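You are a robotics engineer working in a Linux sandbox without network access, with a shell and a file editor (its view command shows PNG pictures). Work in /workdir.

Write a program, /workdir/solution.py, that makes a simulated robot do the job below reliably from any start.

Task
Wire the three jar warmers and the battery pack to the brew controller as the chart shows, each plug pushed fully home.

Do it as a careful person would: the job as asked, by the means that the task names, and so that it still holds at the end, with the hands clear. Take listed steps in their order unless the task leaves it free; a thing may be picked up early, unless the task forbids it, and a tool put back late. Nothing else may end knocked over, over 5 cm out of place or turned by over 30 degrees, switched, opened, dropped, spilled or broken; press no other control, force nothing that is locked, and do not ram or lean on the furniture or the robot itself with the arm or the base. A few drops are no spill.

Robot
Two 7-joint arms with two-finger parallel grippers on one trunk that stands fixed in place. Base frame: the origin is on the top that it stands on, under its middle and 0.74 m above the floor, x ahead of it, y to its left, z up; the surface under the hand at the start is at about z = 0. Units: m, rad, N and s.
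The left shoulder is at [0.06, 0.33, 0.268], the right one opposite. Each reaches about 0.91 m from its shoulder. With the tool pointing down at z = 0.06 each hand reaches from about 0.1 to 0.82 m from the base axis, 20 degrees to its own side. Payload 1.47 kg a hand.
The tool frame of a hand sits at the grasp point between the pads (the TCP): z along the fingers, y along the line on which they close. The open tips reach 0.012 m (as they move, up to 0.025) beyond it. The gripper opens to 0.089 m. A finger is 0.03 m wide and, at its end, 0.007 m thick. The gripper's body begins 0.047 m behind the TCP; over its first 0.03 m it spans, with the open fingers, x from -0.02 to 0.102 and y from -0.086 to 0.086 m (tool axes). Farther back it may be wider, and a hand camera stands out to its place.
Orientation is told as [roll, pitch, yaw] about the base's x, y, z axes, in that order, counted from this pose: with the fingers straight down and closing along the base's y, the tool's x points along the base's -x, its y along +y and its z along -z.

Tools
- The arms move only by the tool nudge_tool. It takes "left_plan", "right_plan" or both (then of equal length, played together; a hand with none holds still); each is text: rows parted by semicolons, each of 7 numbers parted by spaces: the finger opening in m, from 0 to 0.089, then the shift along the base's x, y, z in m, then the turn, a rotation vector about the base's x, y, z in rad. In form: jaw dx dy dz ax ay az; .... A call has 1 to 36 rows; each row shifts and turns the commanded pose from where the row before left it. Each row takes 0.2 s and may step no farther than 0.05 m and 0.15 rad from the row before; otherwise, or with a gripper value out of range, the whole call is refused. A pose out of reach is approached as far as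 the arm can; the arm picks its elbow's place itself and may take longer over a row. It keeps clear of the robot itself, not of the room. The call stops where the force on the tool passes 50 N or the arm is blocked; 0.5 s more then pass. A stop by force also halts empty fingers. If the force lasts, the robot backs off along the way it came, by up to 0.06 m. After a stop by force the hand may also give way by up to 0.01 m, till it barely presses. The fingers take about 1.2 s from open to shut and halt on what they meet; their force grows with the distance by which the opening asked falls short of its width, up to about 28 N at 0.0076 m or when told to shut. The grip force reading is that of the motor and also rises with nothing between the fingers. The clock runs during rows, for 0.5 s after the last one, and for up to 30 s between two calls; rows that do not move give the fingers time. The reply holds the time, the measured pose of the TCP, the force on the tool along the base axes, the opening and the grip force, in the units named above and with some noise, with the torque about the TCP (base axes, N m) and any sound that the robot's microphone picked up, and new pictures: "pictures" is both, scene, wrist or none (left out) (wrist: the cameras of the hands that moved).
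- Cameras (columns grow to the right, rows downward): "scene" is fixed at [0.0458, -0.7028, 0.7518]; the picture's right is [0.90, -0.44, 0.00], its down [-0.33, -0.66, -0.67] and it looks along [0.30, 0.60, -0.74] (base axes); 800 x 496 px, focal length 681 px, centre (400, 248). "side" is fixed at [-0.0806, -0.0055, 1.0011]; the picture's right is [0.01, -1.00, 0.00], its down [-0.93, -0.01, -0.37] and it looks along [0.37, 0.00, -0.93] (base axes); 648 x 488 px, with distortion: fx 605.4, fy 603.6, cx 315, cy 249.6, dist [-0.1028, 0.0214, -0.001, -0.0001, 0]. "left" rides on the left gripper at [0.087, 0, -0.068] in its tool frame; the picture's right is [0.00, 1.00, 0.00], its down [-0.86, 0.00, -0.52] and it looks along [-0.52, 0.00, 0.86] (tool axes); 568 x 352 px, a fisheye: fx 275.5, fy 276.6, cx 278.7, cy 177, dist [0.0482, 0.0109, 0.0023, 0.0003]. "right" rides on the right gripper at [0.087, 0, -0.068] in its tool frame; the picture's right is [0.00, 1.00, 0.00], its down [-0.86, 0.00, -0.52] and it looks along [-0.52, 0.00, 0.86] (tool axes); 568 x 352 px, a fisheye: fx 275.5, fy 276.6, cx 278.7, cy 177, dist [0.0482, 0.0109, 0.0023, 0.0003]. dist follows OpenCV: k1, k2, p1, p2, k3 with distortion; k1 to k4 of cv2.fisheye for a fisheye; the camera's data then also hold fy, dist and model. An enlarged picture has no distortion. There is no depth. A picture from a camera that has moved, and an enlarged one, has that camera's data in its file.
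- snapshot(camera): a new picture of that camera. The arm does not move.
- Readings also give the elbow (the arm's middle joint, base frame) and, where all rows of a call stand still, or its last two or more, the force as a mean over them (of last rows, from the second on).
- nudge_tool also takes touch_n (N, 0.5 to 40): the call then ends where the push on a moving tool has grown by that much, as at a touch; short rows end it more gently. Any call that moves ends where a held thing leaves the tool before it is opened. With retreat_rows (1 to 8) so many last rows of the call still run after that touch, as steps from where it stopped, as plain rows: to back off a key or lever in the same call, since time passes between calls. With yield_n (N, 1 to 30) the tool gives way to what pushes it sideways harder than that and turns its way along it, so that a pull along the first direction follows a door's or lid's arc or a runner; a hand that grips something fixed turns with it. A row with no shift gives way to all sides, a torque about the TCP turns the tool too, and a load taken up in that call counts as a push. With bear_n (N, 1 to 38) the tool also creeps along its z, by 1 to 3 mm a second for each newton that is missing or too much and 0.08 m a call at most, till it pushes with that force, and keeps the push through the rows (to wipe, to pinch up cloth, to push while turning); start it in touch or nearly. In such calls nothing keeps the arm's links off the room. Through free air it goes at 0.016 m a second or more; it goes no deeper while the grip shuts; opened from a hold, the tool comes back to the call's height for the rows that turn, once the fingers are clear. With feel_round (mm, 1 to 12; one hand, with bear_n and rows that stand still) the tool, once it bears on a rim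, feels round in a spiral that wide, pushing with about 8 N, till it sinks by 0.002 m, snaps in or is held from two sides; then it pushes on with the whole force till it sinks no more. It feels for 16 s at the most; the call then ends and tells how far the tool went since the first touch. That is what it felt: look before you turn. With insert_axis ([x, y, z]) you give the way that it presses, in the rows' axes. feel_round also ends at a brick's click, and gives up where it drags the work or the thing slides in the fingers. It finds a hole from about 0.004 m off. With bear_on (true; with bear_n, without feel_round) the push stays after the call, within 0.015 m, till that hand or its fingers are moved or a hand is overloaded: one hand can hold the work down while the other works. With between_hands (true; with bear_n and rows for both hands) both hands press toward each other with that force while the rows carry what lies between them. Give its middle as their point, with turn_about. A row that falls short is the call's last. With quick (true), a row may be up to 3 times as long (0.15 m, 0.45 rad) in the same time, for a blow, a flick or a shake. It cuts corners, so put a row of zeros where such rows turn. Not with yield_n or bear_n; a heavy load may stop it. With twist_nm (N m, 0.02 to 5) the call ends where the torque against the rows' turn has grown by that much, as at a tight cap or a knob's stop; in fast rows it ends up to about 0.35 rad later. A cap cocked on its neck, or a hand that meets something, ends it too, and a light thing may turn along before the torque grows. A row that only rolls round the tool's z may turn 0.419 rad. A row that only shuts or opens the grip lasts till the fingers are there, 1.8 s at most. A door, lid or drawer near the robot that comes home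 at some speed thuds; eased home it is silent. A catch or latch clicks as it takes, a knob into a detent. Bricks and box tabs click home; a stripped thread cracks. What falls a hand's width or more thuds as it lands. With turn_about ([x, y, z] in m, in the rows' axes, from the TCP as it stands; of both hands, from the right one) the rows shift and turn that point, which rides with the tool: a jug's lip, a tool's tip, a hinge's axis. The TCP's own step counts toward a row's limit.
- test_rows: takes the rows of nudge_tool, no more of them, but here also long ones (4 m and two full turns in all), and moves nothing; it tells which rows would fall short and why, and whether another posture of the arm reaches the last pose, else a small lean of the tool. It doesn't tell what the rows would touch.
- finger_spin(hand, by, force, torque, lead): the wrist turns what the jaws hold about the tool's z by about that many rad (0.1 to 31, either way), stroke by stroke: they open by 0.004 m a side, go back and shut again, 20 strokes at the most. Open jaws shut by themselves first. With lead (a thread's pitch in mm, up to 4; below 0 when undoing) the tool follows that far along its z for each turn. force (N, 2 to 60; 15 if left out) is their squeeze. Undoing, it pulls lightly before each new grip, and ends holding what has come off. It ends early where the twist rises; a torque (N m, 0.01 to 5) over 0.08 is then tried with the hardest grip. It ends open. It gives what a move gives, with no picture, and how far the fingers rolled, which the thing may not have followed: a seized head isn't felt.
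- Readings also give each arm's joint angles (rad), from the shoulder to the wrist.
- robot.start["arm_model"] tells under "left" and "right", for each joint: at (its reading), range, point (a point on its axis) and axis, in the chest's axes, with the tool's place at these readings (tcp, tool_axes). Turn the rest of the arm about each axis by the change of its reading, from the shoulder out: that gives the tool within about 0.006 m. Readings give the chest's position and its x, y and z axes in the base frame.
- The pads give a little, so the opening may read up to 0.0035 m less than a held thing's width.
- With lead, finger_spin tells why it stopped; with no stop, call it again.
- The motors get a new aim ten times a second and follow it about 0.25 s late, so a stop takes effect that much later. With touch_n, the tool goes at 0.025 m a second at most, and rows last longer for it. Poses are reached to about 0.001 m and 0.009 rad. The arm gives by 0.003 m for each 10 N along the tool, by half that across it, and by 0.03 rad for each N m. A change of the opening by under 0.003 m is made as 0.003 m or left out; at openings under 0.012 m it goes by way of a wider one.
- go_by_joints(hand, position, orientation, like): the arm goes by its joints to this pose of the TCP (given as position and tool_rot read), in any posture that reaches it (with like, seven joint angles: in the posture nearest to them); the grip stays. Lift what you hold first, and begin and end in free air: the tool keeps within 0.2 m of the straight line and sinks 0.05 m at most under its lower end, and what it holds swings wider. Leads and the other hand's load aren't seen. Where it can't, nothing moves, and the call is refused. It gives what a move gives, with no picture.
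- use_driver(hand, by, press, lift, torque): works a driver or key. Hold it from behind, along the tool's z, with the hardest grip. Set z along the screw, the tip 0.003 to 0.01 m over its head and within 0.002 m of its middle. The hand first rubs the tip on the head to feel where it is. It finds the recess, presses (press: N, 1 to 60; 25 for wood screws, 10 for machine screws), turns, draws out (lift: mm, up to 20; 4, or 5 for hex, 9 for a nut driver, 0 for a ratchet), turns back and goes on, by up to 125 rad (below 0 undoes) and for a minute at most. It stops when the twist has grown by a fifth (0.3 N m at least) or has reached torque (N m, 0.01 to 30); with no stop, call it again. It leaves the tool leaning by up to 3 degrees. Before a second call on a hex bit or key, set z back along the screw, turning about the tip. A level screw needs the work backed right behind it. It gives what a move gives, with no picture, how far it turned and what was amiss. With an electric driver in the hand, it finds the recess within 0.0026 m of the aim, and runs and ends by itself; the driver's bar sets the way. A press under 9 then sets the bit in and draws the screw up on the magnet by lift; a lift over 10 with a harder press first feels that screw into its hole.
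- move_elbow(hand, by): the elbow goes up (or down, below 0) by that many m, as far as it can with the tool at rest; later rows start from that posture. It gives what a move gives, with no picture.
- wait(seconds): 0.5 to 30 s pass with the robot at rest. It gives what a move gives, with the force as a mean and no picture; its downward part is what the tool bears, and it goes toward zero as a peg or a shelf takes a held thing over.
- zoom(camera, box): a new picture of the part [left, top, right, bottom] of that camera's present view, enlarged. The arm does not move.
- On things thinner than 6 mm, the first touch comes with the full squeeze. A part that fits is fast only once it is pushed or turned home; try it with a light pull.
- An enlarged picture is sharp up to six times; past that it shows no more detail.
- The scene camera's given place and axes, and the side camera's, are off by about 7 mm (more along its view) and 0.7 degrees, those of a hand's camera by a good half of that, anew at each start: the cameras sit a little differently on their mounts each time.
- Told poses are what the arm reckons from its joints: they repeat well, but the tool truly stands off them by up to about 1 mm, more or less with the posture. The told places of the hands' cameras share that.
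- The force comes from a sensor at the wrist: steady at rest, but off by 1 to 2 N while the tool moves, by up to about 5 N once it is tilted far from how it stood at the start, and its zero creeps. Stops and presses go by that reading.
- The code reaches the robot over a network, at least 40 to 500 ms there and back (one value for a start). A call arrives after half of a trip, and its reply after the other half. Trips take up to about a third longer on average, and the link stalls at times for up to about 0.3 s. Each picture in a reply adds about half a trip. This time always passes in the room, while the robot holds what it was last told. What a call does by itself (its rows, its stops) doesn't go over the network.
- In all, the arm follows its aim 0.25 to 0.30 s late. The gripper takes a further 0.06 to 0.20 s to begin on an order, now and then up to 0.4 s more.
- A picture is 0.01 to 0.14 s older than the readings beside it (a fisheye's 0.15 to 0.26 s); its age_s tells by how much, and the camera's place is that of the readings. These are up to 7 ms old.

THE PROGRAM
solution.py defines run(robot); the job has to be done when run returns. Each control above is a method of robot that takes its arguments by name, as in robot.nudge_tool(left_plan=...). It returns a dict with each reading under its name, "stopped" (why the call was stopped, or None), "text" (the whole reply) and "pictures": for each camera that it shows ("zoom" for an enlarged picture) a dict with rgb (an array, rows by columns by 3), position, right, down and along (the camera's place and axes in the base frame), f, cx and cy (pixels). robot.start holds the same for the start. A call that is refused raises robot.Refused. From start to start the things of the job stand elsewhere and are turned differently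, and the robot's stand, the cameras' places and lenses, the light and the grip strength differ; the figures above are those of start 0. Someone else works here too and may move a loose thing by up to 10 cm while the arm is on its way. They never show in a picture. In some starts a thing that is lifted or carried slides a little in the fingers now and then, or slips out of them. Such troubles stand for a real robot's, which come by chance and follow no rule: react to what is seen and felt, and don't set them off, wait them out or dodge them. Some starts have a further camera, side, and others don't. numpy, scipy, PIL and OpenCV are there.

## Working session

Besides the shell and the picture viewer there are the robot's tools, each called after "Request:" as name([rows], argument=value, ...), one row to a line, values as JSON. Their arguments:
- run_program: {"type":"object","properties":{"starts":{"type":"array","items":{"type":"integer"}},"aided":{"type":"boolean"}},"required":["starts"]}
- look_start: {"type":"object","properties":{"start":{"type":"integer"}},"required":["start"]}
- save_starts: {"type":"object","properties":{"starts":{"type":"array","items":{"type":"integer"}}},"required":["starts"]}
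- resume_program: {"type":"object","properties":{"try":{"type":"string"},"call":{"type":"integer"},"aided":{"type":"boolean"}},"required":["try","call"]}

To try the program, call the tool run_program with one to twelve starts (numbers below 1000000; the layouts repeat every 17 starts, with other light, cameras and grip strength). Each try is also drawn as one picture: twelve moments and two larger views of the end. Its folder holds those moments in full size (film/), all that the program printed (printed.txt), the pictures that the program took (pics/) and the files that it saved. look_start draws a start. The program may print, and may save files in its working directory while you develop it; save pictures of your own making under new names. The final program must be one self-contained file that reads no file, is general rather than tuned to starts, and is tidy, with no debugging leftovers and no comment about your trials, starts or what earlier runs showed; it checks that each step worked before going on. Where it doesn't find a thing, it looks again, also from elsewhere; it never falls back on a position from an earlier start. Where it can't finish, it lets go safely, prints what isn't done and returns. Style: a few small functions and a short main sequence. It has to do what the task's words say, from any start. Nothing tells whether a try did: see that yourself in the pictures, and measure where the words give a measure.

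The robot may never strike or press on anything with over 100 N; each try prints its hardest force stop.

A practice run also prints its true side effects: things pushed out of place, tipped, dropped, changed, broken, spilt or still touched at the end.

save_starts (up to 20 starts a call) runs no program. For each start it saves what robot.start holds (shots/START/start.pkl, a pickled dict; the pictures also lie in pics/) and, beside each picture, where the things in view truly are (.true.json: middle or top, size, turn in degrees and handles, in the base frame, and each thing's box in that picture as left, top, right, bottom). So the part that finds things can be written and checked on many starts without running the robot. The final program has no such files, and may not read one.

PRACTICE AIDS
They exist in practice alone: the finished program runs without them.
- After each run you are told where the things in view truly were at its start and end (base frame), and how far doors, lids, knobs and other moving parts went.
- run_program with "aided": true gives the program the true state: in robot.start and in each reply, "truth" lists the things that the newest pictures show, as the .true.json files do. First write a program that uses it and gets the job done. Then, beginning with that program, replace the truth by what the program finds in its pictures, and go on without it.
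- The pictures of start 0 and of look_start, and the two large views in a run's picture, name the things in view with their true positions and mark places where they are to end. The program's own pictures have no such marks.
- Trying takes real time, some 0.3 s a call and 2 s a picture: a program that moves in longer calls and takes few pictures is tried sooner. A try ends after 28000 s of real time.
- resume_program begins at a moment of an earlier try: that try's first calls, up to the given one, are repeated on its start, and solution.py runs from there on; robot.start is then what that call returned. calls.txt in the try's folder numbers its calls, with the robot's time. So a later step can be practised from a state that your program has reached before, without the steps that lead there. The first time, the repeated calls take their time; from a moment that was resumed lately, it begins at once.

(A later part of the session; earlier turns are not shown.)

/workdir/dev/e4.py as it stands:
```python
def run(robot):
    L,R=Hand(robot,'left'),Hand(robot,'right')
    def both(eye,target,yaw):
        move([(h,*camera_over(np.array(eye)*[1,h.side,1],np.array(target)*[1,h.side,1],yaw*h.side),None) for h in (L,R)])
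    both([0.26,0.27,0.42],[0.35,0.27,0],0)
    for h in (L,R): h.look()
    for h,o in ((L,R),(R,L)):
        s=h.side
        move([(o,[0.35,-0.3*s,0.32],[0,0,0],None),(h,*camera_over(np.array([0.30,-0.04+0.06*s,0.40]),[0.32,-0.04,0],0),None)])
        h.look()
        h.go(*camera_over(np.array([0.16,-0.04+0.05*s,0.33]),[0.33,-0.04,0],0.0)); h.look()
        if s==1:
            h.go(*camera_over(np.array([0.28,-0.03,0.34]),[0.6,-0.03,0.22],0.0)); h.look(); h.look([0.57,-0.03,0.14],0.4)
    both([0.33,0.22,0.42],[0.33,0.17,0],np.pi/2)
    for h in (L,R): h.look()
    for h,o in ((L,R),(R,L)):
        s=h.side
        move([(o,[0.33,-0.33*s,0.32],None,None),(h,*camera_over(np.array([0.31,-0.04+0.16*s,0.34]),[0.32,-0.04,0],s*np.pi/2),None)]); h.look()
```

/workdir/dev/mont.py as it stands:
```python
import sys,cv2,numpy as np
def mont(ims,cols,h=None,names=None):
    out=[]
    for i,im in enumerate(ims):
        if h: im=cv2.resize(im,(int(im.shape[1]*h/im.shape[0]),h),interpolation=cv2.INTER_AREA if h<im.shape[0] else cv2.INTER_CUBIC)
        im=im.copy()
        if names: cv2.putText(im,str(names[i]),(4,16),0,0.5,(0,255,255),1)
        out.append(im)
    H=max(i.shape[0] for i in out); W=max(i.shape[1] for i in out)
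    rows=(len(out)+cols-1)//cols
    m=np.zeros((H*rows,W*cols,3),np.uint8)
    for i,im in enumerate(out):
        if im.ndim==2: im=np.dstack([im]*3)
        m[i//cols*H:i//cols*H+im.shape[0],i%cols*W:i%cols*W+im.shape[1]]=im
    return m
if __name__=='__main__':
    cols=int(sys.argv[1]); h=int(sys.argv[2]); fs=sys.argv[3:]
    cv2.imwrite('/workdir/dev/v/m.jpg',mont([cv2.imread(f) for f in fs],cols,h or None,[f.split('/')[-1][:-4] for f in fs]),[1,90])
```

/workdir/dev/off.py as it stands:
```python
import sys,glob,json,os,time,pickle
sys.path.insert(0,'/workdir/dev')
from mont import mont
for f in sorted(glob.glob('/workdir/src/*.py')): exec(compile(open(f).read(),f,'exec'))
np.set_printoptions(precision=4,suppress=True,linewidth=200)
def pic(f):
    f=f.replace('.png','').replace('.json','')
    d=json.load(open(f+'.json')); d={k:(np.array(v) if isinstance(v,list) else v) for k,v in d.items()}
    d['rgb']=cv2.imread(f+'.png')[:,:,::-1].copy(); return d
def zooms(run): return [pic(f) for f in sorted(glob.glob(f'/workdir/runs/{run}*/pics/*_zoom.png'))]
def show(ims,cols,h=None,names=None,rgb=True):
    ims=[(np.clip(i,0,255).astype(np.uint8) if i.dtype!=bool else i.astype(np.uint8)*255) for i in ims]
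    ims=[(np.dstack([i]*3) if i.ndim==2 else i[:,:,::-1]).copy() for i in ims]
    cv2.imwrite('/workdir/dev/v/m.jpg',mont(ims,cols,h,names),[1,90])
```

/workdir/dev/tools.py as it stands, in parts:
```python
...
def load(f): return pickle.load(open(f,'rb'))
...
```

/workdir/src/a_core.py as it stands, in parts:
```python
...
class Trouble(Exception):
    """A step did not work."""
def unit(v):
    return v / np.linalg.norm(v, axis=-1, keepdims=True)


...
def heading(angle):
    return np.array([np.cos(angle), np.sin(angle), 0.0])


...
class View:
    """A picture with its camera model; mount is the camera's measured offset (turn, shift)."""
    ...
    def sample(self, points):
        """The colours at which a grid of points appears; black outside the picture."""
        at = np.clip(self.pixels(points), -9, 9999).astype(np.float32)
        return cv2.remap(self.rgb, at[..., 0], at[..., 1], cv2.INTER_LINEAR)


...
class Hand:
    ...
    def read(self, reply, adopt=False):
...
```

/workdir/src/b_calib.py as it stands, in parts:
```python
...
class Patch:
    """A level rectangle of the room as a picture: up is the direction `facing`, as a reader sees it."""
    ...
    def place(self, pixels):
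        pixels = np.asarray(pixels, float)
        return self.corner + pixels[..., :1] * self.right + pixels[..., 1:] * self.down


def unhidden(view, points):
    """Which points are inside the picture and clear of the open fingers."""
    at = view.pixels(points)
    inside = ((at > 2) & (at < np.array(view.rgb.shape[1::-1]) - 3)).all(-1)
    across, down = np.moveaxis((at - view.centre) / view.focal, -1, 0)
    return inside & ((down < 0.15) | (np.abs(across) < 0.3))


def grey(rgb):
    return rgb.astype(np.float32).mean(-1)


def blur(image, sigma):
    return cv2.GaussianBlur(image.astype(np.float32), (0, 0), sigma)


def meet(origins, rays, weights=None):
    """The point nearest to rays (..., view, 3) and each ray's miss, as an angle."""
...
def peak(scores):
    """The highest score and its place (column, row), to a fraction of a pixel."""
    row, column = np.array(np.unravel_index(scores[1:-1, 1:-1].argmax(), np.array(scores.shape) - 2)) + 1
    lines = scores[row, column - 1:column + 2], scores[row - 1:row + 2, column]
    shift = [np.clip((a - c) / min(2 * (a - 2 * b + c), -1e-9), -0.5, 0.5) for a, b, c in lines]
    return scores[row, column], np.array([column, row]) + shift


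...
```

View /workdir/dev/v/m.jpg

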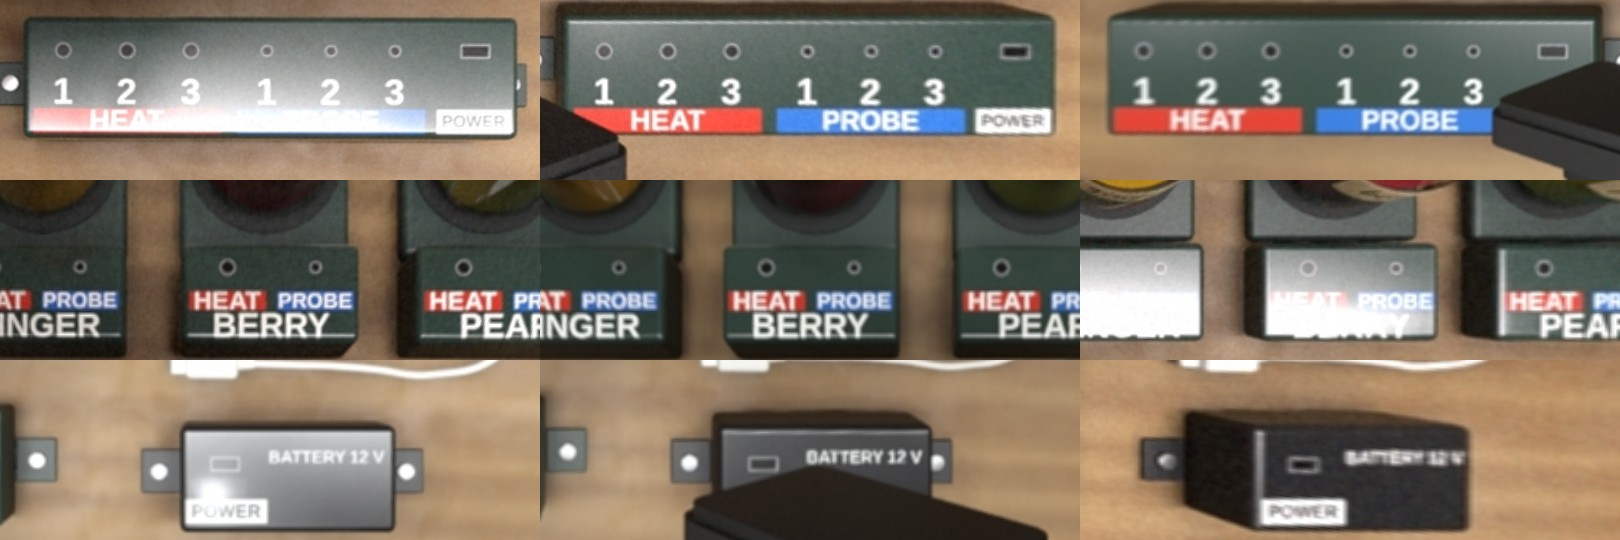

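```bash
cd /workdir && cat > src/c_devices.py <<'E'


# ---------------------------------------------------------------- devices

PAINT = dict(wood=(140, 105, 65), case=(55, 62, 58), red=(190, 75, 65), blue=(85, 115, 190),
             white=(190, 190, 180), text=(125, 130, 125))
RINGS = dict(red=(7.3, 7.3), blue=(5.3, 5.3), white=(14.0, 6.5))


@dataclass
class Face:
    """A device's top in mm, x to the right and y to the back: boxes (paint, x, y, width, depth), sockets."""
    height: float
    boxes: tuple
    sockets: dict


CONTROLLER = Face(0.032, (("case", 21, 21.6, 246, 58), ("red", -51, 0, 94, 12), ("blue", 51, 0, 94, 12),
                          ("white", 123, 0, 37.5, 12)),
                  {("red", 1): (-83, 35.2), ("red", 2): (-51, 35.2), ("red", 3): (-19, 35.2),
                   ("blue", 1): (19, 35.2), ("blue", 2): (51, 35.2), ("blue", 3): (83, 35.2),
                   ("white", 0): (123, 35.2)})
WARMER = Face(0.028, (("case", 0, 7.5, 88, 54), ("red", -22, 0, 38, 9.5), ("blue", 22, 0, 38, 9.5),
                      ("text", 0, -12.7, 56, 11.5)), {("red", 0): (-22, 16.7), ("blue", 0): (22, 16.7)})
BATTERY = Face(0.036, (("case", 30, 16.5, 106, 52), ("white", 0, 0, 41, 13), ("text", 50, 27, 58, 6)),
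               {("white", 0): (0, 23.8)})


@dataclass
class Device:
    face: Face
    origin: np.ndarray
    facing: float
    sockets: dict = None

    def spot(self, right, back):
        return self.origin + (heading(self.facing - np.pi / 2) * right + heading(self.facing) * back) / 1000

    def outside(self, points, box):
        """How far points lie outside one of the face's boxes, in mm."""
        offset = (points - self.spot(*box[1:3])) * 1000
        return np.maximum(abs(offset @ heading(self.facing - np.pi / 2)) - box[3] / 2,
                          abs(offset @ heading(self.facing)) - box[4] / 2)


def composite(views, points):
    """One map from many views: at each point a colour of middling brightness, so that glare drops out."""
    maps = np.array([view.sample(points) for view in views], np.float32)
    bright = np.where([unhidden(view, points) for view in views], maps.sum(-1), np.inf)
    rank = (np.isfinite(bright).sum(0) * 0.4).astype(int)
    choice = np.take_along_axis(np.argsort(bright, 0), rank[None], 0)
    return np.take_along_axis(maps, choice[..., None], 0)[0]


def likeness(image, face, facing, step):
    """For each pixel of a map, how well the face fits with the middle of its case there."""
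    device, case = Device(face, np.zeros(3), facing), face.boxes[0]
    points = Patch(device.spot(*case[1:3]), 0, case[4] / 1000 + 0.02, case[3] / 1000 + 0.016, step).points
    model = np.full(points.shape, PAINT["wood"], np.float32)
    for box in face.boxes:
        model[device.outside(points, box) < 0] = PAINT[box[0]]
    rows, columns = np.array(model.shape[:2]) // 2
    padded = cv2.copyMakeBorder(image, rows, rows, columns, columns, cv2.BORDER_REPLICATE)
    return cv2.matchTemplate(padded, model, cv2.TM_CCOEFF_NORMED)[:image.shape[0], :image.shape[1]]


def locate_socket(views, guess, facing, colour):
    """The middle of a socket: its light ring is sought in each view and the lines of sight meet."""
    half = np.array(RINGS[colour]) / 2
    model = Patch(np.zeros(3), 0, (half[1] + 2.5) / 500, (half[0] + 2.5) / 500, 0.00025)
    across, back = abs(model.points[..., 1]) * 1000, abs(model.points[..., 0]) * 1000
    off = np.maximum(across - half[0], back - half[1]) if colour == "white" else np.hypot(across, back) - half[0]
    ring = (np.exp(-(off / 0.7) ** 2) - 0.25 * (off < 0)).astype(np.float32)
    patch = Patch(guess, facing, model.shape[0] * model.step + 0.014, model.shape[1] * model.step + 0.014, model.step)
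    sights = []
    for view in views:
        score, at = peak(cv2.matchTemplate(grey(view.sample(patch.points)), ring, cv2.TM_CCOEFF_NORMED))
        if score > 0.55 and unhidden(view, guess):
            sights.append((view.origin, unit(patch.place(at + (np.array(ring.shape[::-1]) - 1) / 2) - view.origin)))
    while len(sights) >= 3:
        point, miss = meet(*map(np.array, zip(*sights)))
        miss = np.linalg.norm(miss, axis=1)
        if miss.max() < 0.003 and abs(point[2] - guess[2]) < 0.006:
            locate_socket.note.append((len(sights), miss.max()))
            return point
        del sights[miss.argmax()]
    raise Trouble(f"a {colour} socket was not seen clearly")
locate_socket.note = []


def find_devices(views):
    """The controller, the three warmers and the battery pack, with their sockets."""
    patch = Patch(np.array([0.33, -0.05, 0.031]), 0, 0.42, 0.86, 0.0015)
    image, free = composite(views, patch.points), np.ones(patch.shape, bool)
    facings, devices = np.radians(np.arange(-12, 13, 1.5)), []
    for face, count in ((CONTROLLER, 1), (WARMER, 3), (BATTERY, 1)):
        scores = np.array([likeness(image, face, facing, patch.step) for facing in facings])
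        for _ in range(count):
            k, row, column = np.unravel_index((scores * free).argmax(), scores.shape)
            device = Device(face, np.append(patch.points[row, column, :2], face.height), facings[k])
            device.origin = device.spot(*-np.array(face.boxes[0][1:3]))
            device.score = scores[k, row, column]
            free &= device.outside(patch.points, face.boxes[0]) > 35
            device.next = (scores * free).max()
            device.sockets = {key: locate_socket(views, device.spot(*at), device.facing, key[0])
                              for key, at in face.sockets.items()}
            devices.append(device)
    return devices
E
cat > /tmp/a.py <<'E'
exec(open('/workdir/dev/off.py').read())
own=np.array([0,1,0,0,0,0,1,1,0,1,0,1])
M=pickle.load(open('/workdir/dev/mounts7.pkl','rb'))
_ls=locate_socket
def locate_socket(v,g,f,c):
    try: return _ls(v,g,f,c)
    except Trouble: locate_socket.note.append((0,0)); return g*np.nan
locate_socket.note=[]
for s in range(18,30):
    z=zooms(f'007_start{s}')
    v=[View(p,M[s][o]) for i,(p,o) in enumerate(zip(z,own)) if i not in(4,5)]
    t=time.time(); locate_socket.note=[]; ds=find_devices(v); print(s,round(time.time()-t,1),[n for n,_ in locate_socket.note],round(max(m for _,m in locate_socket.note)*1000,1))
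    for d in ds:
        e=np.array([d.sockets[k]-d.spot(*a) for k,a in d.face.sockets.items()])*1000
        print('   ',(d.origin*1000).round(1),round(np.degrees(d.facing)),round(float(d.score),2),round(float(d.next),2),e.mean(0).round(1),e.std(0).round(1))
E
python /tmp/a.py
```

```text
18 2.2 [6, 7, 6, 6, 6, 4, 5, 5, 5, 5, 5, 8, 8, 4] 2.6
    [283.7 -30.5  32. ] 0 0.42 0.38 [0.4 1.3 0.2] [0.1 0.1 0.3]
    [ 398.2 -168.5   28. ] 0 0.52 0.5 [0.5 0.6 0.4] [0.1 0.  0. ]
    [398.2  68.5  28. ] 0 0.5 0.49 [-0.  -0.6 -0. ] [0.  0.  0.1]
    [398.2 -48.5  28. ] 0 0.49 0.38 [ 0.2 -1.5  0.3] [0.  0.  0.1]
    [ 284.2 -294.5   36. ] 0 0.51 0.5 [ 0.4  6.4 -0.6] [0. 0. 0.]
19 2.0 [6, 6, 6, 4, 4, 5, 4, 6, 9, 5, 3, 8, 5, 0] 2.3
    [283.7 -78.5  32. ] 0 0.38 0.36 [ 0.4 -0.  -0. ] [0.1 0.2 0.4]
    [396.8  19.   28. ] 0 0.52 0.52 [ 1.5  0.  -0.9] [0.1 0.1 0. ]
    [ 398.2 -216.5   28. ] 0 0.52 0.47 [ 0.3 -0.  -0.7] [0.  0.  0.1]
    [396.8 -96.5  28. ] 0 0.47 0.38 [ 1.6 -2.4 -0.6] [0.1 0.1 0. ]
    [ 174.9 -175.6   36. ] 12 0.48 0.46 [nan nan nan] [nan nan nan]
20 2.1 [9, 9, 9, 8, 9, 9, 8, 7, 8, 7, 8, 7, 5, 0] 3.0
    [183.1 -30.5  32. ] 0 0.48 0.37 [1.  0.6 1.3] [0.1 0.1 0.3]
    [299.2  68.5  28. ] 0 0.54 0.51 [-0.5 -1.6  1.1] [0.  0.1 0. ]
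    [299.2 -50.   28. ] 0 0.51 0.45 [-0.8 -1.3  1.5] [0. 0. 0.]
    [ 299.2 -168.5   28. ] 0 0.45 0.43 [-1.  -0.4  2.2] [0.  0.1 0.4]
    [ 183.7 -296.    36. ] 0 0.67 0.49 [nan nan nan] [nan nan nan]
21 1.9 [8, 9, 10, 9, 9, 9, 8, 7, 8, 9, 8, 8, 7, 4] 1.9
    [181.6 -29.   32. ] 0 0.53 0.37 [ 1.7 -0.3  0.9] [0.1 0.2 0.2]
    [297.8  68.5  28. ] 0 0.57 0.51 [-0.2 -1.3  0.6] [0.1 0.  0.2]
    [297.8 -50.   28. ] 0 0.51 0.45 [-0.5 -0.5  1. ] [0.1 0.1 0.1]
    [ 297.8 -167.    28. ] 0 0.45 0.39 [-0.6 -0.8  1.5] [0.  0.2 0. ]
    [ 183.7 -290.    36. ] 0 0.67 0.47 [ 0.1  2.9 -0.8] [0. 0. 0.]
22 1.9 [6, 4, 5, 6, 6, 7, 7, 8, 7, 6, 6, 8, 7, 4] 2.9
    [236.2 -31.4  32. ] -2 0.56 0.41 [-1.6  2.7 -1.5] [1.6 0.1 0.2]
    [ 347.2 -167.    28. ] 0 0.58 0.56 [ 0.9 -2.  -0.8] [0.1 0.1 0.6]
    [348.8  67.   28. ] 0 0.56 0.53 [ 0.  -0.1 -1.4] [0.1 0.  0. ]
    [347.2 -50.   28. ] 0 0.53 0.4 [ 1.3 -1.1 -1.4] [0. 0. 0.]
    [ 233.2 -291.5   36. ] 0 0.69 0.48 [ 0.6  2.7 -2.9] [0. 0. 0.]
23 1.8 [0, 0, 0, 0, 0, 0, 0, 8, 9, 8, 8, 6, 7, 0] 1.8
    [ 518.8 -381.9   32. ] -3 0.38 0.34 [nan nan nan] [nan nan nan]
    [348.8   1.   28. ] 0 0.52 0.52 [ 0.4 -1.1  0.7] [0. 0. 0.]
    [ 348.8 -117.5   28. ] 0 0.52 0.52 [ 0.5 -0.7  0.7] [0. 0. 0.]
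    [348.8 116.5  28. ] 0 0.52 0.39 [0.1 1.6 1.2] [0.1 0.  0.2]
    [119.2 304.   36. ] 0 0.51 0.44 [nan nan nan] [nan nan nan]
24 2.0 [8, 8, 9, 8, 9, 9, 7, 7, 7, 9, 8, 7, 6, 3] 2.9
    [181.6 -29.   32. ] 0 0.51 0.39 [1.8 0.7 0.8] [0.1 0.1 0.2]
    [297.8  70.   28. ] 0 0.52 0.47 [-0.1 -1.1  1. ] [0.1 0.1 0. ]
    [297.8 -48.5  28. ] 0 0.47 0.46 [ 0.2 -0.5  0.9] [0.1 0.  0. ]
    [ 299.2 -168.5   28. ] 0 0.46 0.38 [-0.9  1.5  0.7] [0.  0.  0.1]
    [ 183.7 -294.5   36. ] 0 0.67 0.49 [ 1.2  6.5 -0.9] [0. 0. 0.]
25 1.9 [6, 6, 6, 6, 6, 4, 5, 5, 5, 8, 7, 5, 5, 4] 2.6
    [282.2 -29.   32. ] 0 0.43 0.35 [0.9 0.5 0.1] [0.4 0.4 0.3]
    [ 396.8 -167.    28. ] 0 0.53 0.51 [ 1.3  1.2 -1. ] [0.6 0.  0.7]
    [396.8 -47.   28. ] 0 0.51 0.51 [ 0.1 -1.6  0.3] [0.1 0.2 0. ]
    [395.2  68.5  28. ] 0 0.51 0.41 [ 0.9 -0.1  0.5] [0.1 0.1 0.1]
    [ 285.8 -288.5   36. ] 0 0.56 0.47 [-0.2  2.2 -3.5] [0. 0. 0.]
26 1.9 [8, 8, 9, 8, 9, 9, 8, 6, 6, 8, 7, 7, 8, 3] 2.9
    [183.1 -29.   32. ] 0 0.49 0.37 [ 1.2 -0.2 -0.3] [0.2 0.1 0.2]
    [299.2  70.   28. ] 0 0.53 0.48 [-0.6 -1.4 -0.7] [0.1 0.  0. ]
    [ 299.2 -167.    28. ] 0 0.48 0.44 [-0.1 -0.8 -0.4] [0.1 0.  0. ]
    [299.2 -48.5  28. ] 0 0.44 0.38 [-0.3 -1.1 -0.6] [0.  0.1 0.1]
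    [ 185.2 -291.5   36. ] 0 0.69 0.48 [ 0.7  3.3 -2.2] [0. 0. 0.]
27 1.9 [7, 5, 7, 8, 8, 8, 7, 8, 8, 8, 7, 9, 8, 4] 2.9
    [232.6 -29.   32. ] 0 0.47 0.36 [ 1.3 -0.4 -1.3] [0.  0.1 0.1]
    [347.2  67.   28. ] 0 0.56 0.55 [ 1.3  0.8 -1.8] [0.  0.  0.1]
    [ 348.8 -168.5   28. ] 0 0.55 0.5 [-0.1 -0.1 -1.4] [0.  0.  0.1]
    [348.8 -50.   28. ] 0 0.5 0.43 [-0.1 -0.4 -1.6] [0. 0. 0.]
    [ 234.7 -291.5   36. ] 0 0.63 0.47 [-0.2  2.9 -2.7] [0. 0. 0.]
28 2.0 [0, 0, 0, 0, 0, 0, 0, 6, 8, 4, 3, 7, 4, 0] 2.5
    [439.6 400.   32. ] 0 0.42 0.36 [nan nan nan] [nan nan nan]
    [396.8  19.   28. ] 0 0.53 0.51 [ 1.1 -0.6 -0.4] [0.1 0.  0. ]
    [ 398.2 -218.    28. ] 0 0.51 0.51 [ 0.1  0.5 -0.2] [0.5 0.  0.5]
    [396.8 -96.5  28. ] 0 0.51 0.4 [ 1.5 -3.  -0. ] [0.1 0.  0.1]
    [119.2 302.5  36. ] 0 0.49 0.44 [nan nan nan] [nan nan nan]
29 2.0 [6, 7, 6, 6, 6, 5, 6, 6, 5, 5, 5, 8, 8, 0] 2.1
    [283.7 -29.   32. ] 0 0.5 0.42 [ 1.7  0.5 -1. ] [0.1 0.1 0.1]
    [ 399.8 -168.5   28. ] 0 0.52 0.52 [ 0.7  1.  -1.2] [0.  0.  0.1]
    [398.2  68.5  28. ] 0 0.52 0.5 [ 1.4  0.9 -1.5] [0.  0.1 0.1]
    [398.2 -48.5  28. ] 0 0.5 0.41 [ 1.9 -0.6 -1.4] [0.1 0.1 0. ]
    [ 285.8 -294.5   36. ] 0 0.54 0.47 [nan nan nan] [nan nan nan]
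```

```bash
cd /workdir && python - <<'E'
s=open('src/c_devices.py').read()
s=s.replace('''def likeness(''','''def tints(rgb):
    """Colour apart from brightness, which counts for little."""
    red, green, blue = np.moveaxis(rgb.astype(np.float32) + 10, -1, 0)
    total = red + green + blue
    return np.dstack([(red - blue) / total, (red - green) / total, WW * np.log(total)])
WW=0.1

def likeness(''')
s=s.replace("cv2.matchTemplate(padded, model, cv2","cv2.matchTemplate(tints(padded), tints(model), cv2")
open('src/c_devices.py','w').write(s)
E
cat > /tmp/a.py <<'E'
exec(open('/workdir/dev/off.py').read())
own=np.array([0,1,0,0,0,0,1,1,0,1,0,1])
M=pickle.load(open('/workdir/dev/mounts7.pkl','rb'))
_ls=locate_socket
def locate_socket(v,g,f,c):
    try: return _ls(v,g,f,c)
    except Trouble: locate_socket.note.append((0,0)); return g*np.nan
locate_socket.note=[]
for WW in (0.04,0.1):
  for s in range(18,30):
    z=zooms(f'007_start{s}')
    v=[View(p,M[s][o]) for i,(p,o) in enumerate(zip(z,own)) if i not in(4,5)]
    t=time.time(); locate_socket.note=[]; ds=find_devices(v); print(s,[n for n,_ in locate_socket.note],[(round(float(ds[k].score),2),round(float(ds[k].next),2)) for k in (0,3,4)],((ds[4].origin-ds[0].origin)*1000).round())
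E
python /tmp/a.py
```

```text
18 [6, 7, 6, 6, 6, 4, 5, 5, 5, 8, 8, 5, 5, 4] [(0.82, 0.45), (0.67, 0.56), (0.88, 0.44)] [   2. -260.    4.]
19 [6, 6, 6, 4, 4, 5, 4, 6, 9, 5, 3, 8, 5, 3] [(0.83, 0.45), (0.67, 0.54), (0.86, 0.46)] [   1. -256.    4.]
20 [9, 9, 9, 8, 9, 9, 8, 7, 8, 7, 8, 7, 5, 3] [(0.8, 0.5), (0.63, 0.56), (0.89, 0.55)] [   1. -260.    4.]
21 [8, 9, 10, 9, 9, 9, 8, 8, 6, 9, 8, 7, 8, 4] [(0.8, 0.51), (0.64, 0.57), (0.9, 0.53)] [   2. -258.    4.]
22 [6, 4, 5, 6, 6, 7, 7, 8, 7, 8, 7, 6, 7, 4] [(0.82, 0.5), (0.64, 0.56), (0.88, 0.51)] [  -0. -259.    4.]
23 [5, 5, 4, 7, 5, 8, 6, 6, 7, 8, 9, 8, 8, 4] [(0.82, 0.5), (0.71, 0.56), (0.87, 0.48)] [   3. -260.    4.]
24 [8, 8, 9, 8, 9, 9, 7, 9, 8, 7, 6, 7, 7, 4] [(0.79, 0.51), (0.61, 0.58), (0.88, 0.55)] [   2. -261.    4.]
25 [6, 6, 6, 6, 6, 4, 5, 5, 5, 8, 7, 5, 5, 4] [(0.82, 0.47), (0.67, 0.56), (0.87, 0.42)] [   2. -255.    4.]
26 [8, 8, 9, 8, 9, 9, 8, 6, 6, 8, 7, 7, 8, 3] [(0.81, 0.49), (0.6, 0.56), (0.88, 0.5)] [   1. -260.    4.]
27 [7, 6, 7, 8, 8, 8, 7, 8, 8, 8, 7, 9, 8, 4] [(0.83, 0.51), (0.66, 0.56), (0.88, 0.52)] [   2. -260.    4.]
28 [7, 6, 6, 4, 4, 5, 4, 6, 8, 7, 4, 4, 3, 3] [(0.82, 0.42), (0.66, 0.55), (0.85, 0.48)] [   1. -260.    4.]
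29 [6, 7, 6, 6, 6, 5, 6, 6, 5, 8, 8, 5, 5, 4] [(0.82, 0.44), (0.67, 0.55), (0.86, 0.52)] [   1. -258.    4.]
18 [6, 7, 6, 6, 6, 4, 5, 5, 5, 8, 8, 5, 5, 4] [(0.8, 0.41), (0.66, 0.5), (0.77, 0.41)] [   2. -260.    4.]
19 [6, 6, 6, 4, 4, 5, 4, 6, 9, 5, 3, 8, 5, 3] [(0.8, 0.42), (0.65, 0.49), (0.75, 0.42)] [   1. -258.    4.]
20 [9, 9, 9, 8, 9, 9, 8, 7, 8, 7, 8, 7, 5, 3] [(0.78, 0.45), (0.59, 0.5), (0.81, 0.48)] [   1. -260.    4.]
21 [8, 9, 10, 9, 9, 9, 8, 7, 8, 8, 6, 9, 8, 4] [(0.79, 0.45), (0.61, 0.48), (0.82, 0.46)] [   2. -258.    4.]
22 [6, 4, 5, 6, 6, 7, 7, 8, 7, 8, 7, 6, 6, 4] [(0.81, 0.45), (0.62, 0.52), (0.81, 0.44)] [  -0. -259.    4.]
23 [5, 5, 4, 7, 5, 8, 6, 6, 7, 8, 9, 8, 8, 4] [(0.78, 0.46), (0.69, 0.5), (0.74, 0.42)] [   3. -260.    4.]
24 [8, 8, 9, 8, 9, 9, 7, 9, 8, 7, 6, 7, 7, 4] [(0.77, 0.46), (0.59, 0.5), (0.8, 0.49)] [   2. -261.    4.]
25 [6, 6, 6, 6, 6, 4, 5, 5, 5, 8, 7, 5, 5, 4] [(0.8, 0.46), (0.65, 0.51), (0.77, 0.41)] [   2. -255.    4.]
26 [8, 8, 9, 8, 9, 9, 8, 6, 6, 8, 7, 7, 8, 3] [(0.79, 0.44), (0.57, 0.49), (0.8, 0.42)] [   1. -260.    4.]
27 [7, 6, 7, 8, 8, 8, 7, 8, 8, 8, 7, 9, 8, 4] [(0.81, 0.46), (0.64, 0.5), (0.79, 0.46)] [   2. -260.    4.]
28 [7, 6, 6, 4, 4, 5, 4, 6, 8, 7, 4, 4, 3, 3] [(0.8, 0.39), (0.64, 0.5), (0.75, 0.42)] [   1. -260.    4.]
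29 [6, 7, 6, 6, 6, 5, 6, 6, 5, 8, 8, 5, 5, 4] [(0.8, 0.41), (0.66, 0.49), (0.76, 0.47)] [   1. -263.    4.]
```

```bash
cd /workdir && python - <<'E'
s=open('src/c_devices.py').read()
s=s.replace("WW * np.log(total)])\nWW=0.1\n","0.07 * np.log(total)])\n\n")
s=s.replace("((CONTROLLER, 1), (WARMER, 3), (BATTERY, 1))","((CONTROLLER, 1), (BATTERY, 1), (WARMER, 3))")
s=s.replace("The controller, the three warmers and the battery pack, with","The controller, the battery pack and the three warmers, with")
s=s.replace("""            device.score = scores[k, row, column]
""","").replace("""            device.next = (scores * free).max()
""","").replace("""            locate_socket.note.append((len(sights), miss.max()))
""","").replace("locate_socket.note = []\n","").replace("model.step + 0.014","model.step + 0.017")
open('src/c_devices.py','w').write(s)
E
cat > src/d_chart.py <<'E'


# ---------------------------------------------------------------- chart

def coloured(rgb, colour):
    """How much each pixel is of a lead's colour: above 0 where it is."""
    red, green, blue = np.moveaxis(blur(rgb, 0.7) + 8, -1, 0)
    if colour == "red":
        return np.minimum((red - green) / (red + green) - 0.29, 0.2 - (green - blue) / (green + blue))
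    return (blue - red) / (blue + red) - 0.13


def words(ink, gap):
    """The words of a line of print, left to right, each cut to its ink and brought to one size."""
    ink = np.clip((ink - np.median(ink)) / (np.percentile(ink, 97) - np.median(ink) + 1e-6), 0, 1)
    columns = np.flatnonzero(ink.max(0) > 0.55)
    found = []
    for run in np.split(columns, np.flatnonzero(np.diff(columns) > gap) + 1):
        word = ink[:, run[0]:run[-1] + 1]
        rows = np.flatnonzero(word.max(1) > 0.55)
        found.append(word[rows[0]:rows[-1] + 1])
    return found


def resemblance(first, second):
    size = (int(10 * (first.shape[1] / first.shape[0] + second.shape[1] / second.shape[0])) + 1, 20)
    a, b = (blur(cv2.resize(word, size, interpolation=cv2.INTER_AREA), 1.0).ravel() for word in (first, second))
    return np.corrcoef(a, b)[0, 1] - 0.5 * abs(np.log(first.shape[1] / first.shape[0] * second.shape[0] / second.shape[1]))


def chart_rows(rgb, colour):
    """For each lead of a colour drawn on the chart: the first word to its left and the number to its right."""
    count, labels, stats, _ = cv2.connectedComponentsWithStats((coloured(rgb, colour) > 0).astype(np.uint8))
    rows = []
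    for k in np.flatnonzero(stats[1:, cv2.CC_STAT_WIDTH] > 50) + 1:
        y, x = np.nonzero(labels == k)
        slope, length = np.polyfit(x, y, 1)[0], np.ptp(x)
        level = y - slope * (x - x.mean())
        ends = np.mean(abs(x - x.mean()) > 0.31 * length)
        if 4 < length / np.ptp(level) < 11 and abs(slope) < 0.2 and ends > 0.5:
            along, down = np.meshgrid(np.arange(-2.3, 1.8, 0.004) * length, np.arange(-0.085, 0.085, 0.004) * length)
            line = -cv2.remap(grey(rgb), (x.mean() + along).astype(np.float32),
                              (level.mean() + slope * along + down).astype(np.float32), cv2.INTER_CUBIC)
            left, right = line[:, along[0] < -0.55 * length], line[:, along[0] > 0.55 * length]
            rows.append((left, right))
    return rows
E
cat > /tmp/a.py <<'E'
exec(open('/workdir/dev/off.py').read())
ims=[]
for s in range(18,30):
    z=zooms(f'007_start{s}')
    rgb=np.ascontiguousarray(z[4]['rgb'][::-1,::-1])
    rows=chart_rows(rgb,'red')+chart_rows(rgb,'blue')
    print(s,len(rows))
    ims.append(np.vstack([-cv2.resize(np.hstack(r),(750,42)) for r in rows]+[np.zeros((4,750))]))
show(ims[::2],2,None)
E
python /tmp/a.py
```

```text
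18 6
19 6
20 6
21 6
22 6
23 3
24 6
25 6
26 6
27 6
28 6
29 6
```

View /workdir/dev/v/m.jpg

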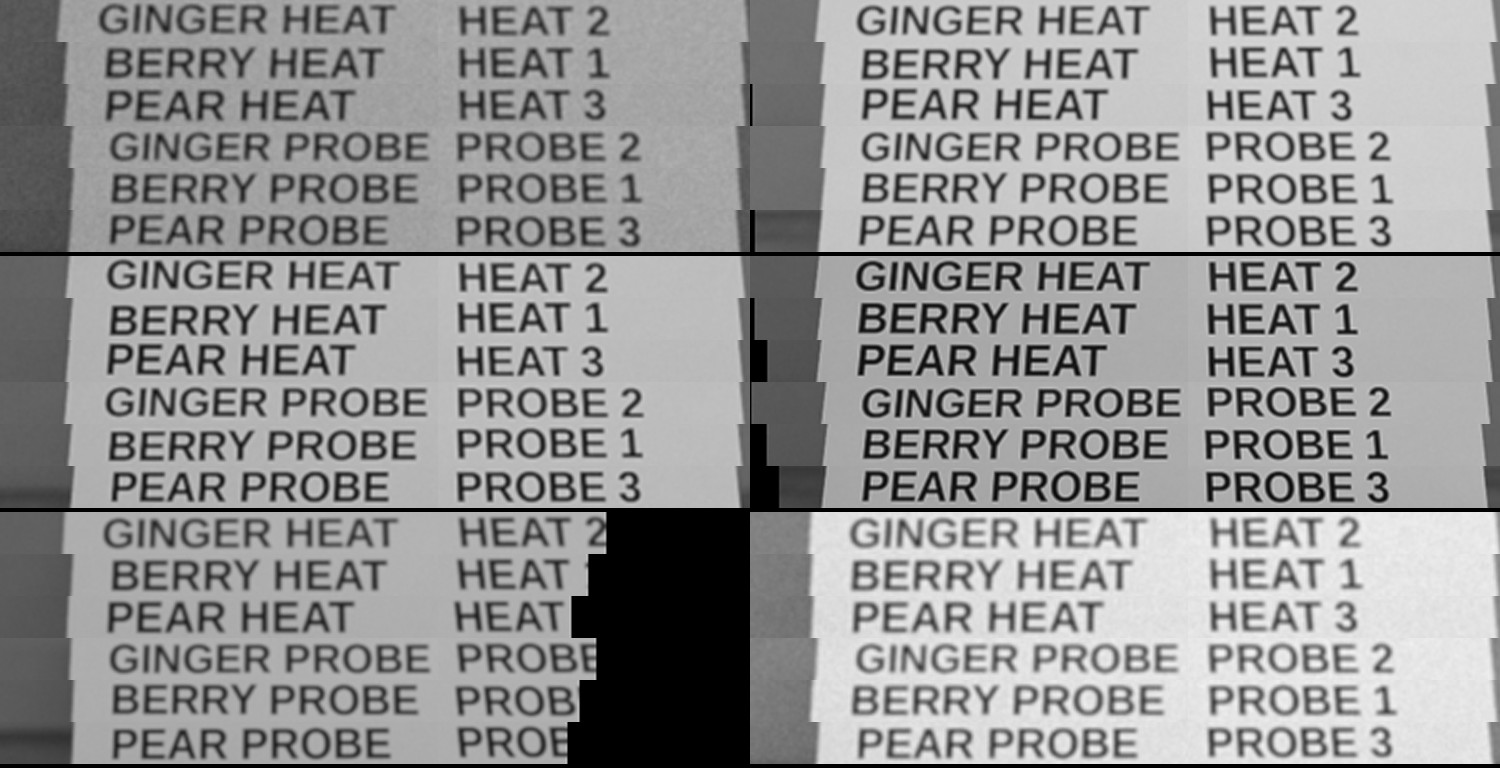

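```bash
cd /workdir && cat > /tmp/a.py <<'E'
exec(open('/workdir/dev/off.py').read())
ims=[]
for s in range(18,30):
    z=zooms(f'007_start{s}')
    ims.append(z[4]['rgb'][::-1,::-1])
show(ims,6,260,list(range(18,30)))
E
python /tmp/a.py
```

```text
(no output)
```

View /workdir/dev/v/m.jpg

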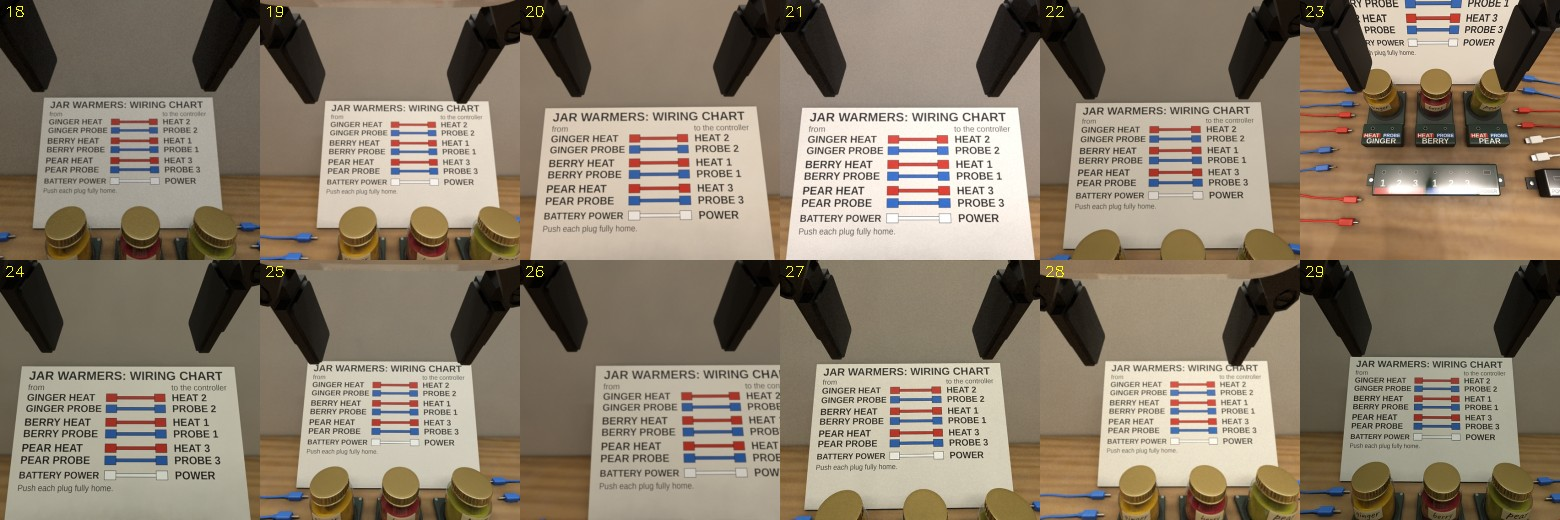

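```bash
cd /workdir && cat runs/007_start23/calls.txt | cut -c1-260 | sed -n 1,22p; echo; sed -n 8,12p runs/007_start26/calls.txt | cut -c1-260; cat > /tmp/a.py <<'E'
exec(open('/workdir/dev/off.py').read())
for s in (22,23,26):
    for p in zooms(f'007_start{s}')[:7]: print(s,p['position'],p['along'],p['right'])
for s in range(17):
    st=pickle.load(open(f'/workdir/shots/{s}/start.pkl','rb'))
    print(s,st['left_position'],np.round(st['left_joint angles'],2),st['right_position'],np.round(st['right_joint angles'],2))
E
python /tmp/a.py
```

```text
1 2.8 s nudge_tool
2 2.9 s zoom
3 3.0 s zoom
4 6.0 s nudge_tool
5 6.1 s zoom
6 7.6 s nudge_tool
7 7.7 s zoom
8 9.7 s nudge_tool
9 9.7 s zoom
10 9.8 s zoom
11 11.1 s nudge_tool
12 11.2 s zoom
13 13.8 s nudge_tool
14 13.9 s zoom
15 16.8 s nudge_tool
16 16.9 s zoom
17 17.0 s zoom
18 18.7 s nudge_tool
19 18.7 s zoom
20 23.4 s nudge_tool
21 23.4 s zoom

8 11.3 s nudge_tool
9 11.5 s zoom
10 11.7 s zoom
11 15.3 s nudge_tool
12 15.4 s zoom
22 [0.2622 0.2705 0.4199] [ 0.2101 -0.0041 -0.9777] [ 0.0024  1.     -0.0036]
22 [ 0.2597 -0.2717  0.4186] [ 0.2076  0.0012 -0.9783] [0.0031 1.     0.0019]
22 [0.3016 0.0202 0.3996] [ 0.0519 -0.0001 -0.9986] [0.0053 1.     0.0002]
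22 [0.1608 0.0109 0.3293] [ 0.4597 -0.0013 -0.8881] [-0.0004  1.     -0.0018]
22 [ 0.2814 -0.0294  0.3396] [ 0.9375  0.001  -0.3479] [0.0001 1.     0.0034]
22 [ 0.2813 -0.0294  0.3395] [ 0.9374  0.0011 -0.3481] [0.0001 1.     0.0035]
22 [ 0.2996 -0.1014  0.3985] [ 0.055   0.0027 -0.9985] [-0.0006  1.      0.0026]
23 [0.2589 0.2703 0.4194] [ 0.2153 -0.0022 -0.9765] [-0.0006  1.     -0.0023]
23 [ 0.261  -0.2697  0.4187] [ 0.2159 -0.0007 -0.9764] [-0.0006  1.     -0.0008]
23 [0.2986 0.0199 0.3999] [ 0.0537 -0.0011 -0.9985] [-0.0046  1.     -0.0014]
23 [0.233  0.015  0.3695] [ 0.2455  0.0013 -0.9694] [-0.0001  1.      0.0013]
23 [0.2341 0.0098 0.3685] [ 0.3689 -0.0019 -0.9295] [ 0.0024  1.     -0.0011]
23 [0.2341 0.0098 0.3685] [ 0.369  -0.002  -0.9295] [ 0.0023  1.     -0.0013]
23 [ 0.2666 -0.2847  0.3888] [ 0.4885  0.002  -0.8725] [-0.0008  1.      0.0019]
26 [0.2593 0.2706 0.42  ] [ 0.2076 -0.0023 -0.9782] [-0.0021  1.     -0.0028]
26 [ 0.2612 -0.27    0.4189] [ 0.2093 -0.0018 -0.9778] [-0.0035  1.     -0.0026]
26 [0.2981 0.0199 0.3996] [ 0.0513  0.0016 -0.9987] [-0.0006  1.      0.0017]
26 [0.1594 0.01   0.3305] [ 0.4522 -0.0001 -0.892 ] [-0.0025  1.     -0.0014]
26 [ 0.2798 -0.0303  0.3402] [ 0.9353  0.0026 -0.3537] [-0.0022  1.      0.0016]
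26 [ 0.2798 -0.0304  0.3401] [ 0.9353  0.0028 -0.3539] [-0.0023  1.      0.0017]
26 [ 0.3012 -0.0993  0.3986] [ 0.0489 -0.0026 -0.9988] [-0.0058  1.     -0.0028]
0 [0.4052, 0.2237, 0.258] [ 1.42 -0.69 -0.89  2.3  -0.53  1.35 -2.36] [0.3842, -0.0748, 0.2939] [ 0.74 -0.22 -0.06  2.09 -0.02  1.28 -2.46]
1 [0.4194, 0.1961, 0.3139] [ 1.46 -0.56 -0.86  2.1  -0.42  1.44 -2.4 ] [0.3849, -0.0734, 0.3454] [ 0.71 -0.22 -0.03  1.94 -0.01  1.42 -2.47]
2 [0.4358, 0.1562, 0.2613] [ 1.25 -0.29 -0.74  2.16 -0.2   1.2  -2.53] [0.4303, -0.1725, 0.2701] [ 1.38 -0.4  -0.84  2.17 -0.31  1.26 -2.47]
3 [0.4614, 0.2705, 0.2524] [ 1.46 -0.6  -1.09  2.18 -0.54  1.31 -2.53] [0.3787, -0.1012, 0.2969] [ 0.85 -0.3  -0.19  2.14 -0.06  1.29 -2.46]
4 [0.3318, 0.2079, 0.3519] [ 0.93 -0.66 -0.34  2.22 -0.21  1.55 -2.48] [0.3703, -0.1258, 0.3044] [ 0.97 -0.39 -0.32  2.18 -0.12  1.33 -2.44]
5 [0.397, 0.2377, 0.271] [ 0.63 -0.46 -0.31  2.33 -0.14  1.25 -2.74] [0.4311, -0.1684, 0.2702] [ 1.44 -0.41 -0.89  2.16 -0.33  1.27 -2.44]
6 [0.3927, 0.2451, 0.2934] [ 1.3  -0.72 -0.78  2.26 -0.49  1.45 -2.41] [0.3878, -0.0538, 0.3256] [ 0.63 -0.17  0.07  1.95  0.01  1.37 -2.45]
7 [0.3508, 0.174, 0.3524] [ 1.07 -0.56 -0.42  2.14 -0.22  1.52 -2.42] [0.3745, -0.1146, 0.3553] [ 1.05 -0.35 -0.36  2.   -0.12  1.47 -2.42]
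8 [0.4398, 0.303, 0.2756] [ 1.48 -0.86 -1.02  2.18 -0.7   1.52 -2.44] [0.433, -0.1631, 0.2767] [ 1.42 -0.38 -0.87  2.13 -0.3   1.27 -2.46]
9 [0.3933, 0.2453, 0.3104] [ 1.19 -0.65 -0.7   2.22 -0.4   1.46 -2.49] [0.3729, -0.1203, 0.326] [ 1.09 -0.39 -0.41  2.11 -0.15  1.4  -2.4 ]
10 [0.3975, 0.2371, 0.2997] [ 1.42 -0.76 -0.83  2.22 -0.53  1.5  -2.35] [0.3836, -0.0799, 0.3502] [ 0.76 -0.23 -0.08  1.93 -0.02  1.44 -2.47]
11 [0.3595, 0.1555, 0.3154] [ 0.78 -0.46 -0.2   2.22 -0.09  1.38 -2.52] [0.41, -0.2141, 0.2524] [ 1.34 -0.58 -0.85  2.3  -0.44  1.28 -2.43]
12 [0.3583, 0.1579, 0.3218] [ 0.79 -0.47 -0.21  2.21 -0.1   1.4  -2.52] [0.371, -0.1246, 0.3393] [ 1.09 -0.4  -0.4   2.08 -0.15  1.44 -2.41]
13 [0.4232, 0.1881, 0.2645] [ 1.56 -0.58 -0.97  2.21 -0.49  1.32 -2.34] [0.3723, -0.1214, 0.3297] [ 1.09 -0.39 -0.4   2.1  -0.15  1.4  -2.41]
14 [0.4942, 0.1164, 0.2514] [ 0.25  0.03  0.22  1.93 -0.01  1.18 -2.68] [0.4093, -0.3062, 0.2672] [ 1.17 -0.73 -0.85  2.31 -0.54  1.39 -2.57]
15 [0.4021, 0.2285, 0.334] [ 1.33 -0.64 -0.75  2.12 -0.42  1.52 -2.44] [0.3793, -0.0979, 0.3371] [ 0.77 -0.29 -0.12  2.02 -0.03  1.41 -2.48]
16 [0.3327, 0.2064, 0.3558] [ 0.9  -0.64 -0.32  2.21 -0.19  1.55 -2.5 ] [0.4351, -0.1588, 0.2668] [ 1.45 -0.37 -0.9   2.15 -0.3   1.24 -2.46]
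```

```bash
cd /workdir && cat > dev/mk.sh <<'E'
#!/bin/bash
# usage: dev/mk.sh main.py [nodebug]
cd /workdir
cat src/[a-y]*.py $1 > solution.py
[ -z "$2" ] && cat dev/dbg.py >> solution.py
python -m py_compile solution.py && wc -l solution.py
E
chmod +x dev/mk.sh; sed -i 's/h.look()/pass/; s/h.look(\[0.57,-0.03,0.14\],0.4)/pass/' /dev/null; sed 's/h\.look([^)]*)/None/g' dev/e4.py > dev/e5.py; dev/mk.sh dev/e5.py
```

```text
463 solution.pysed: couldn't edit /dev/null: not a regular file
```

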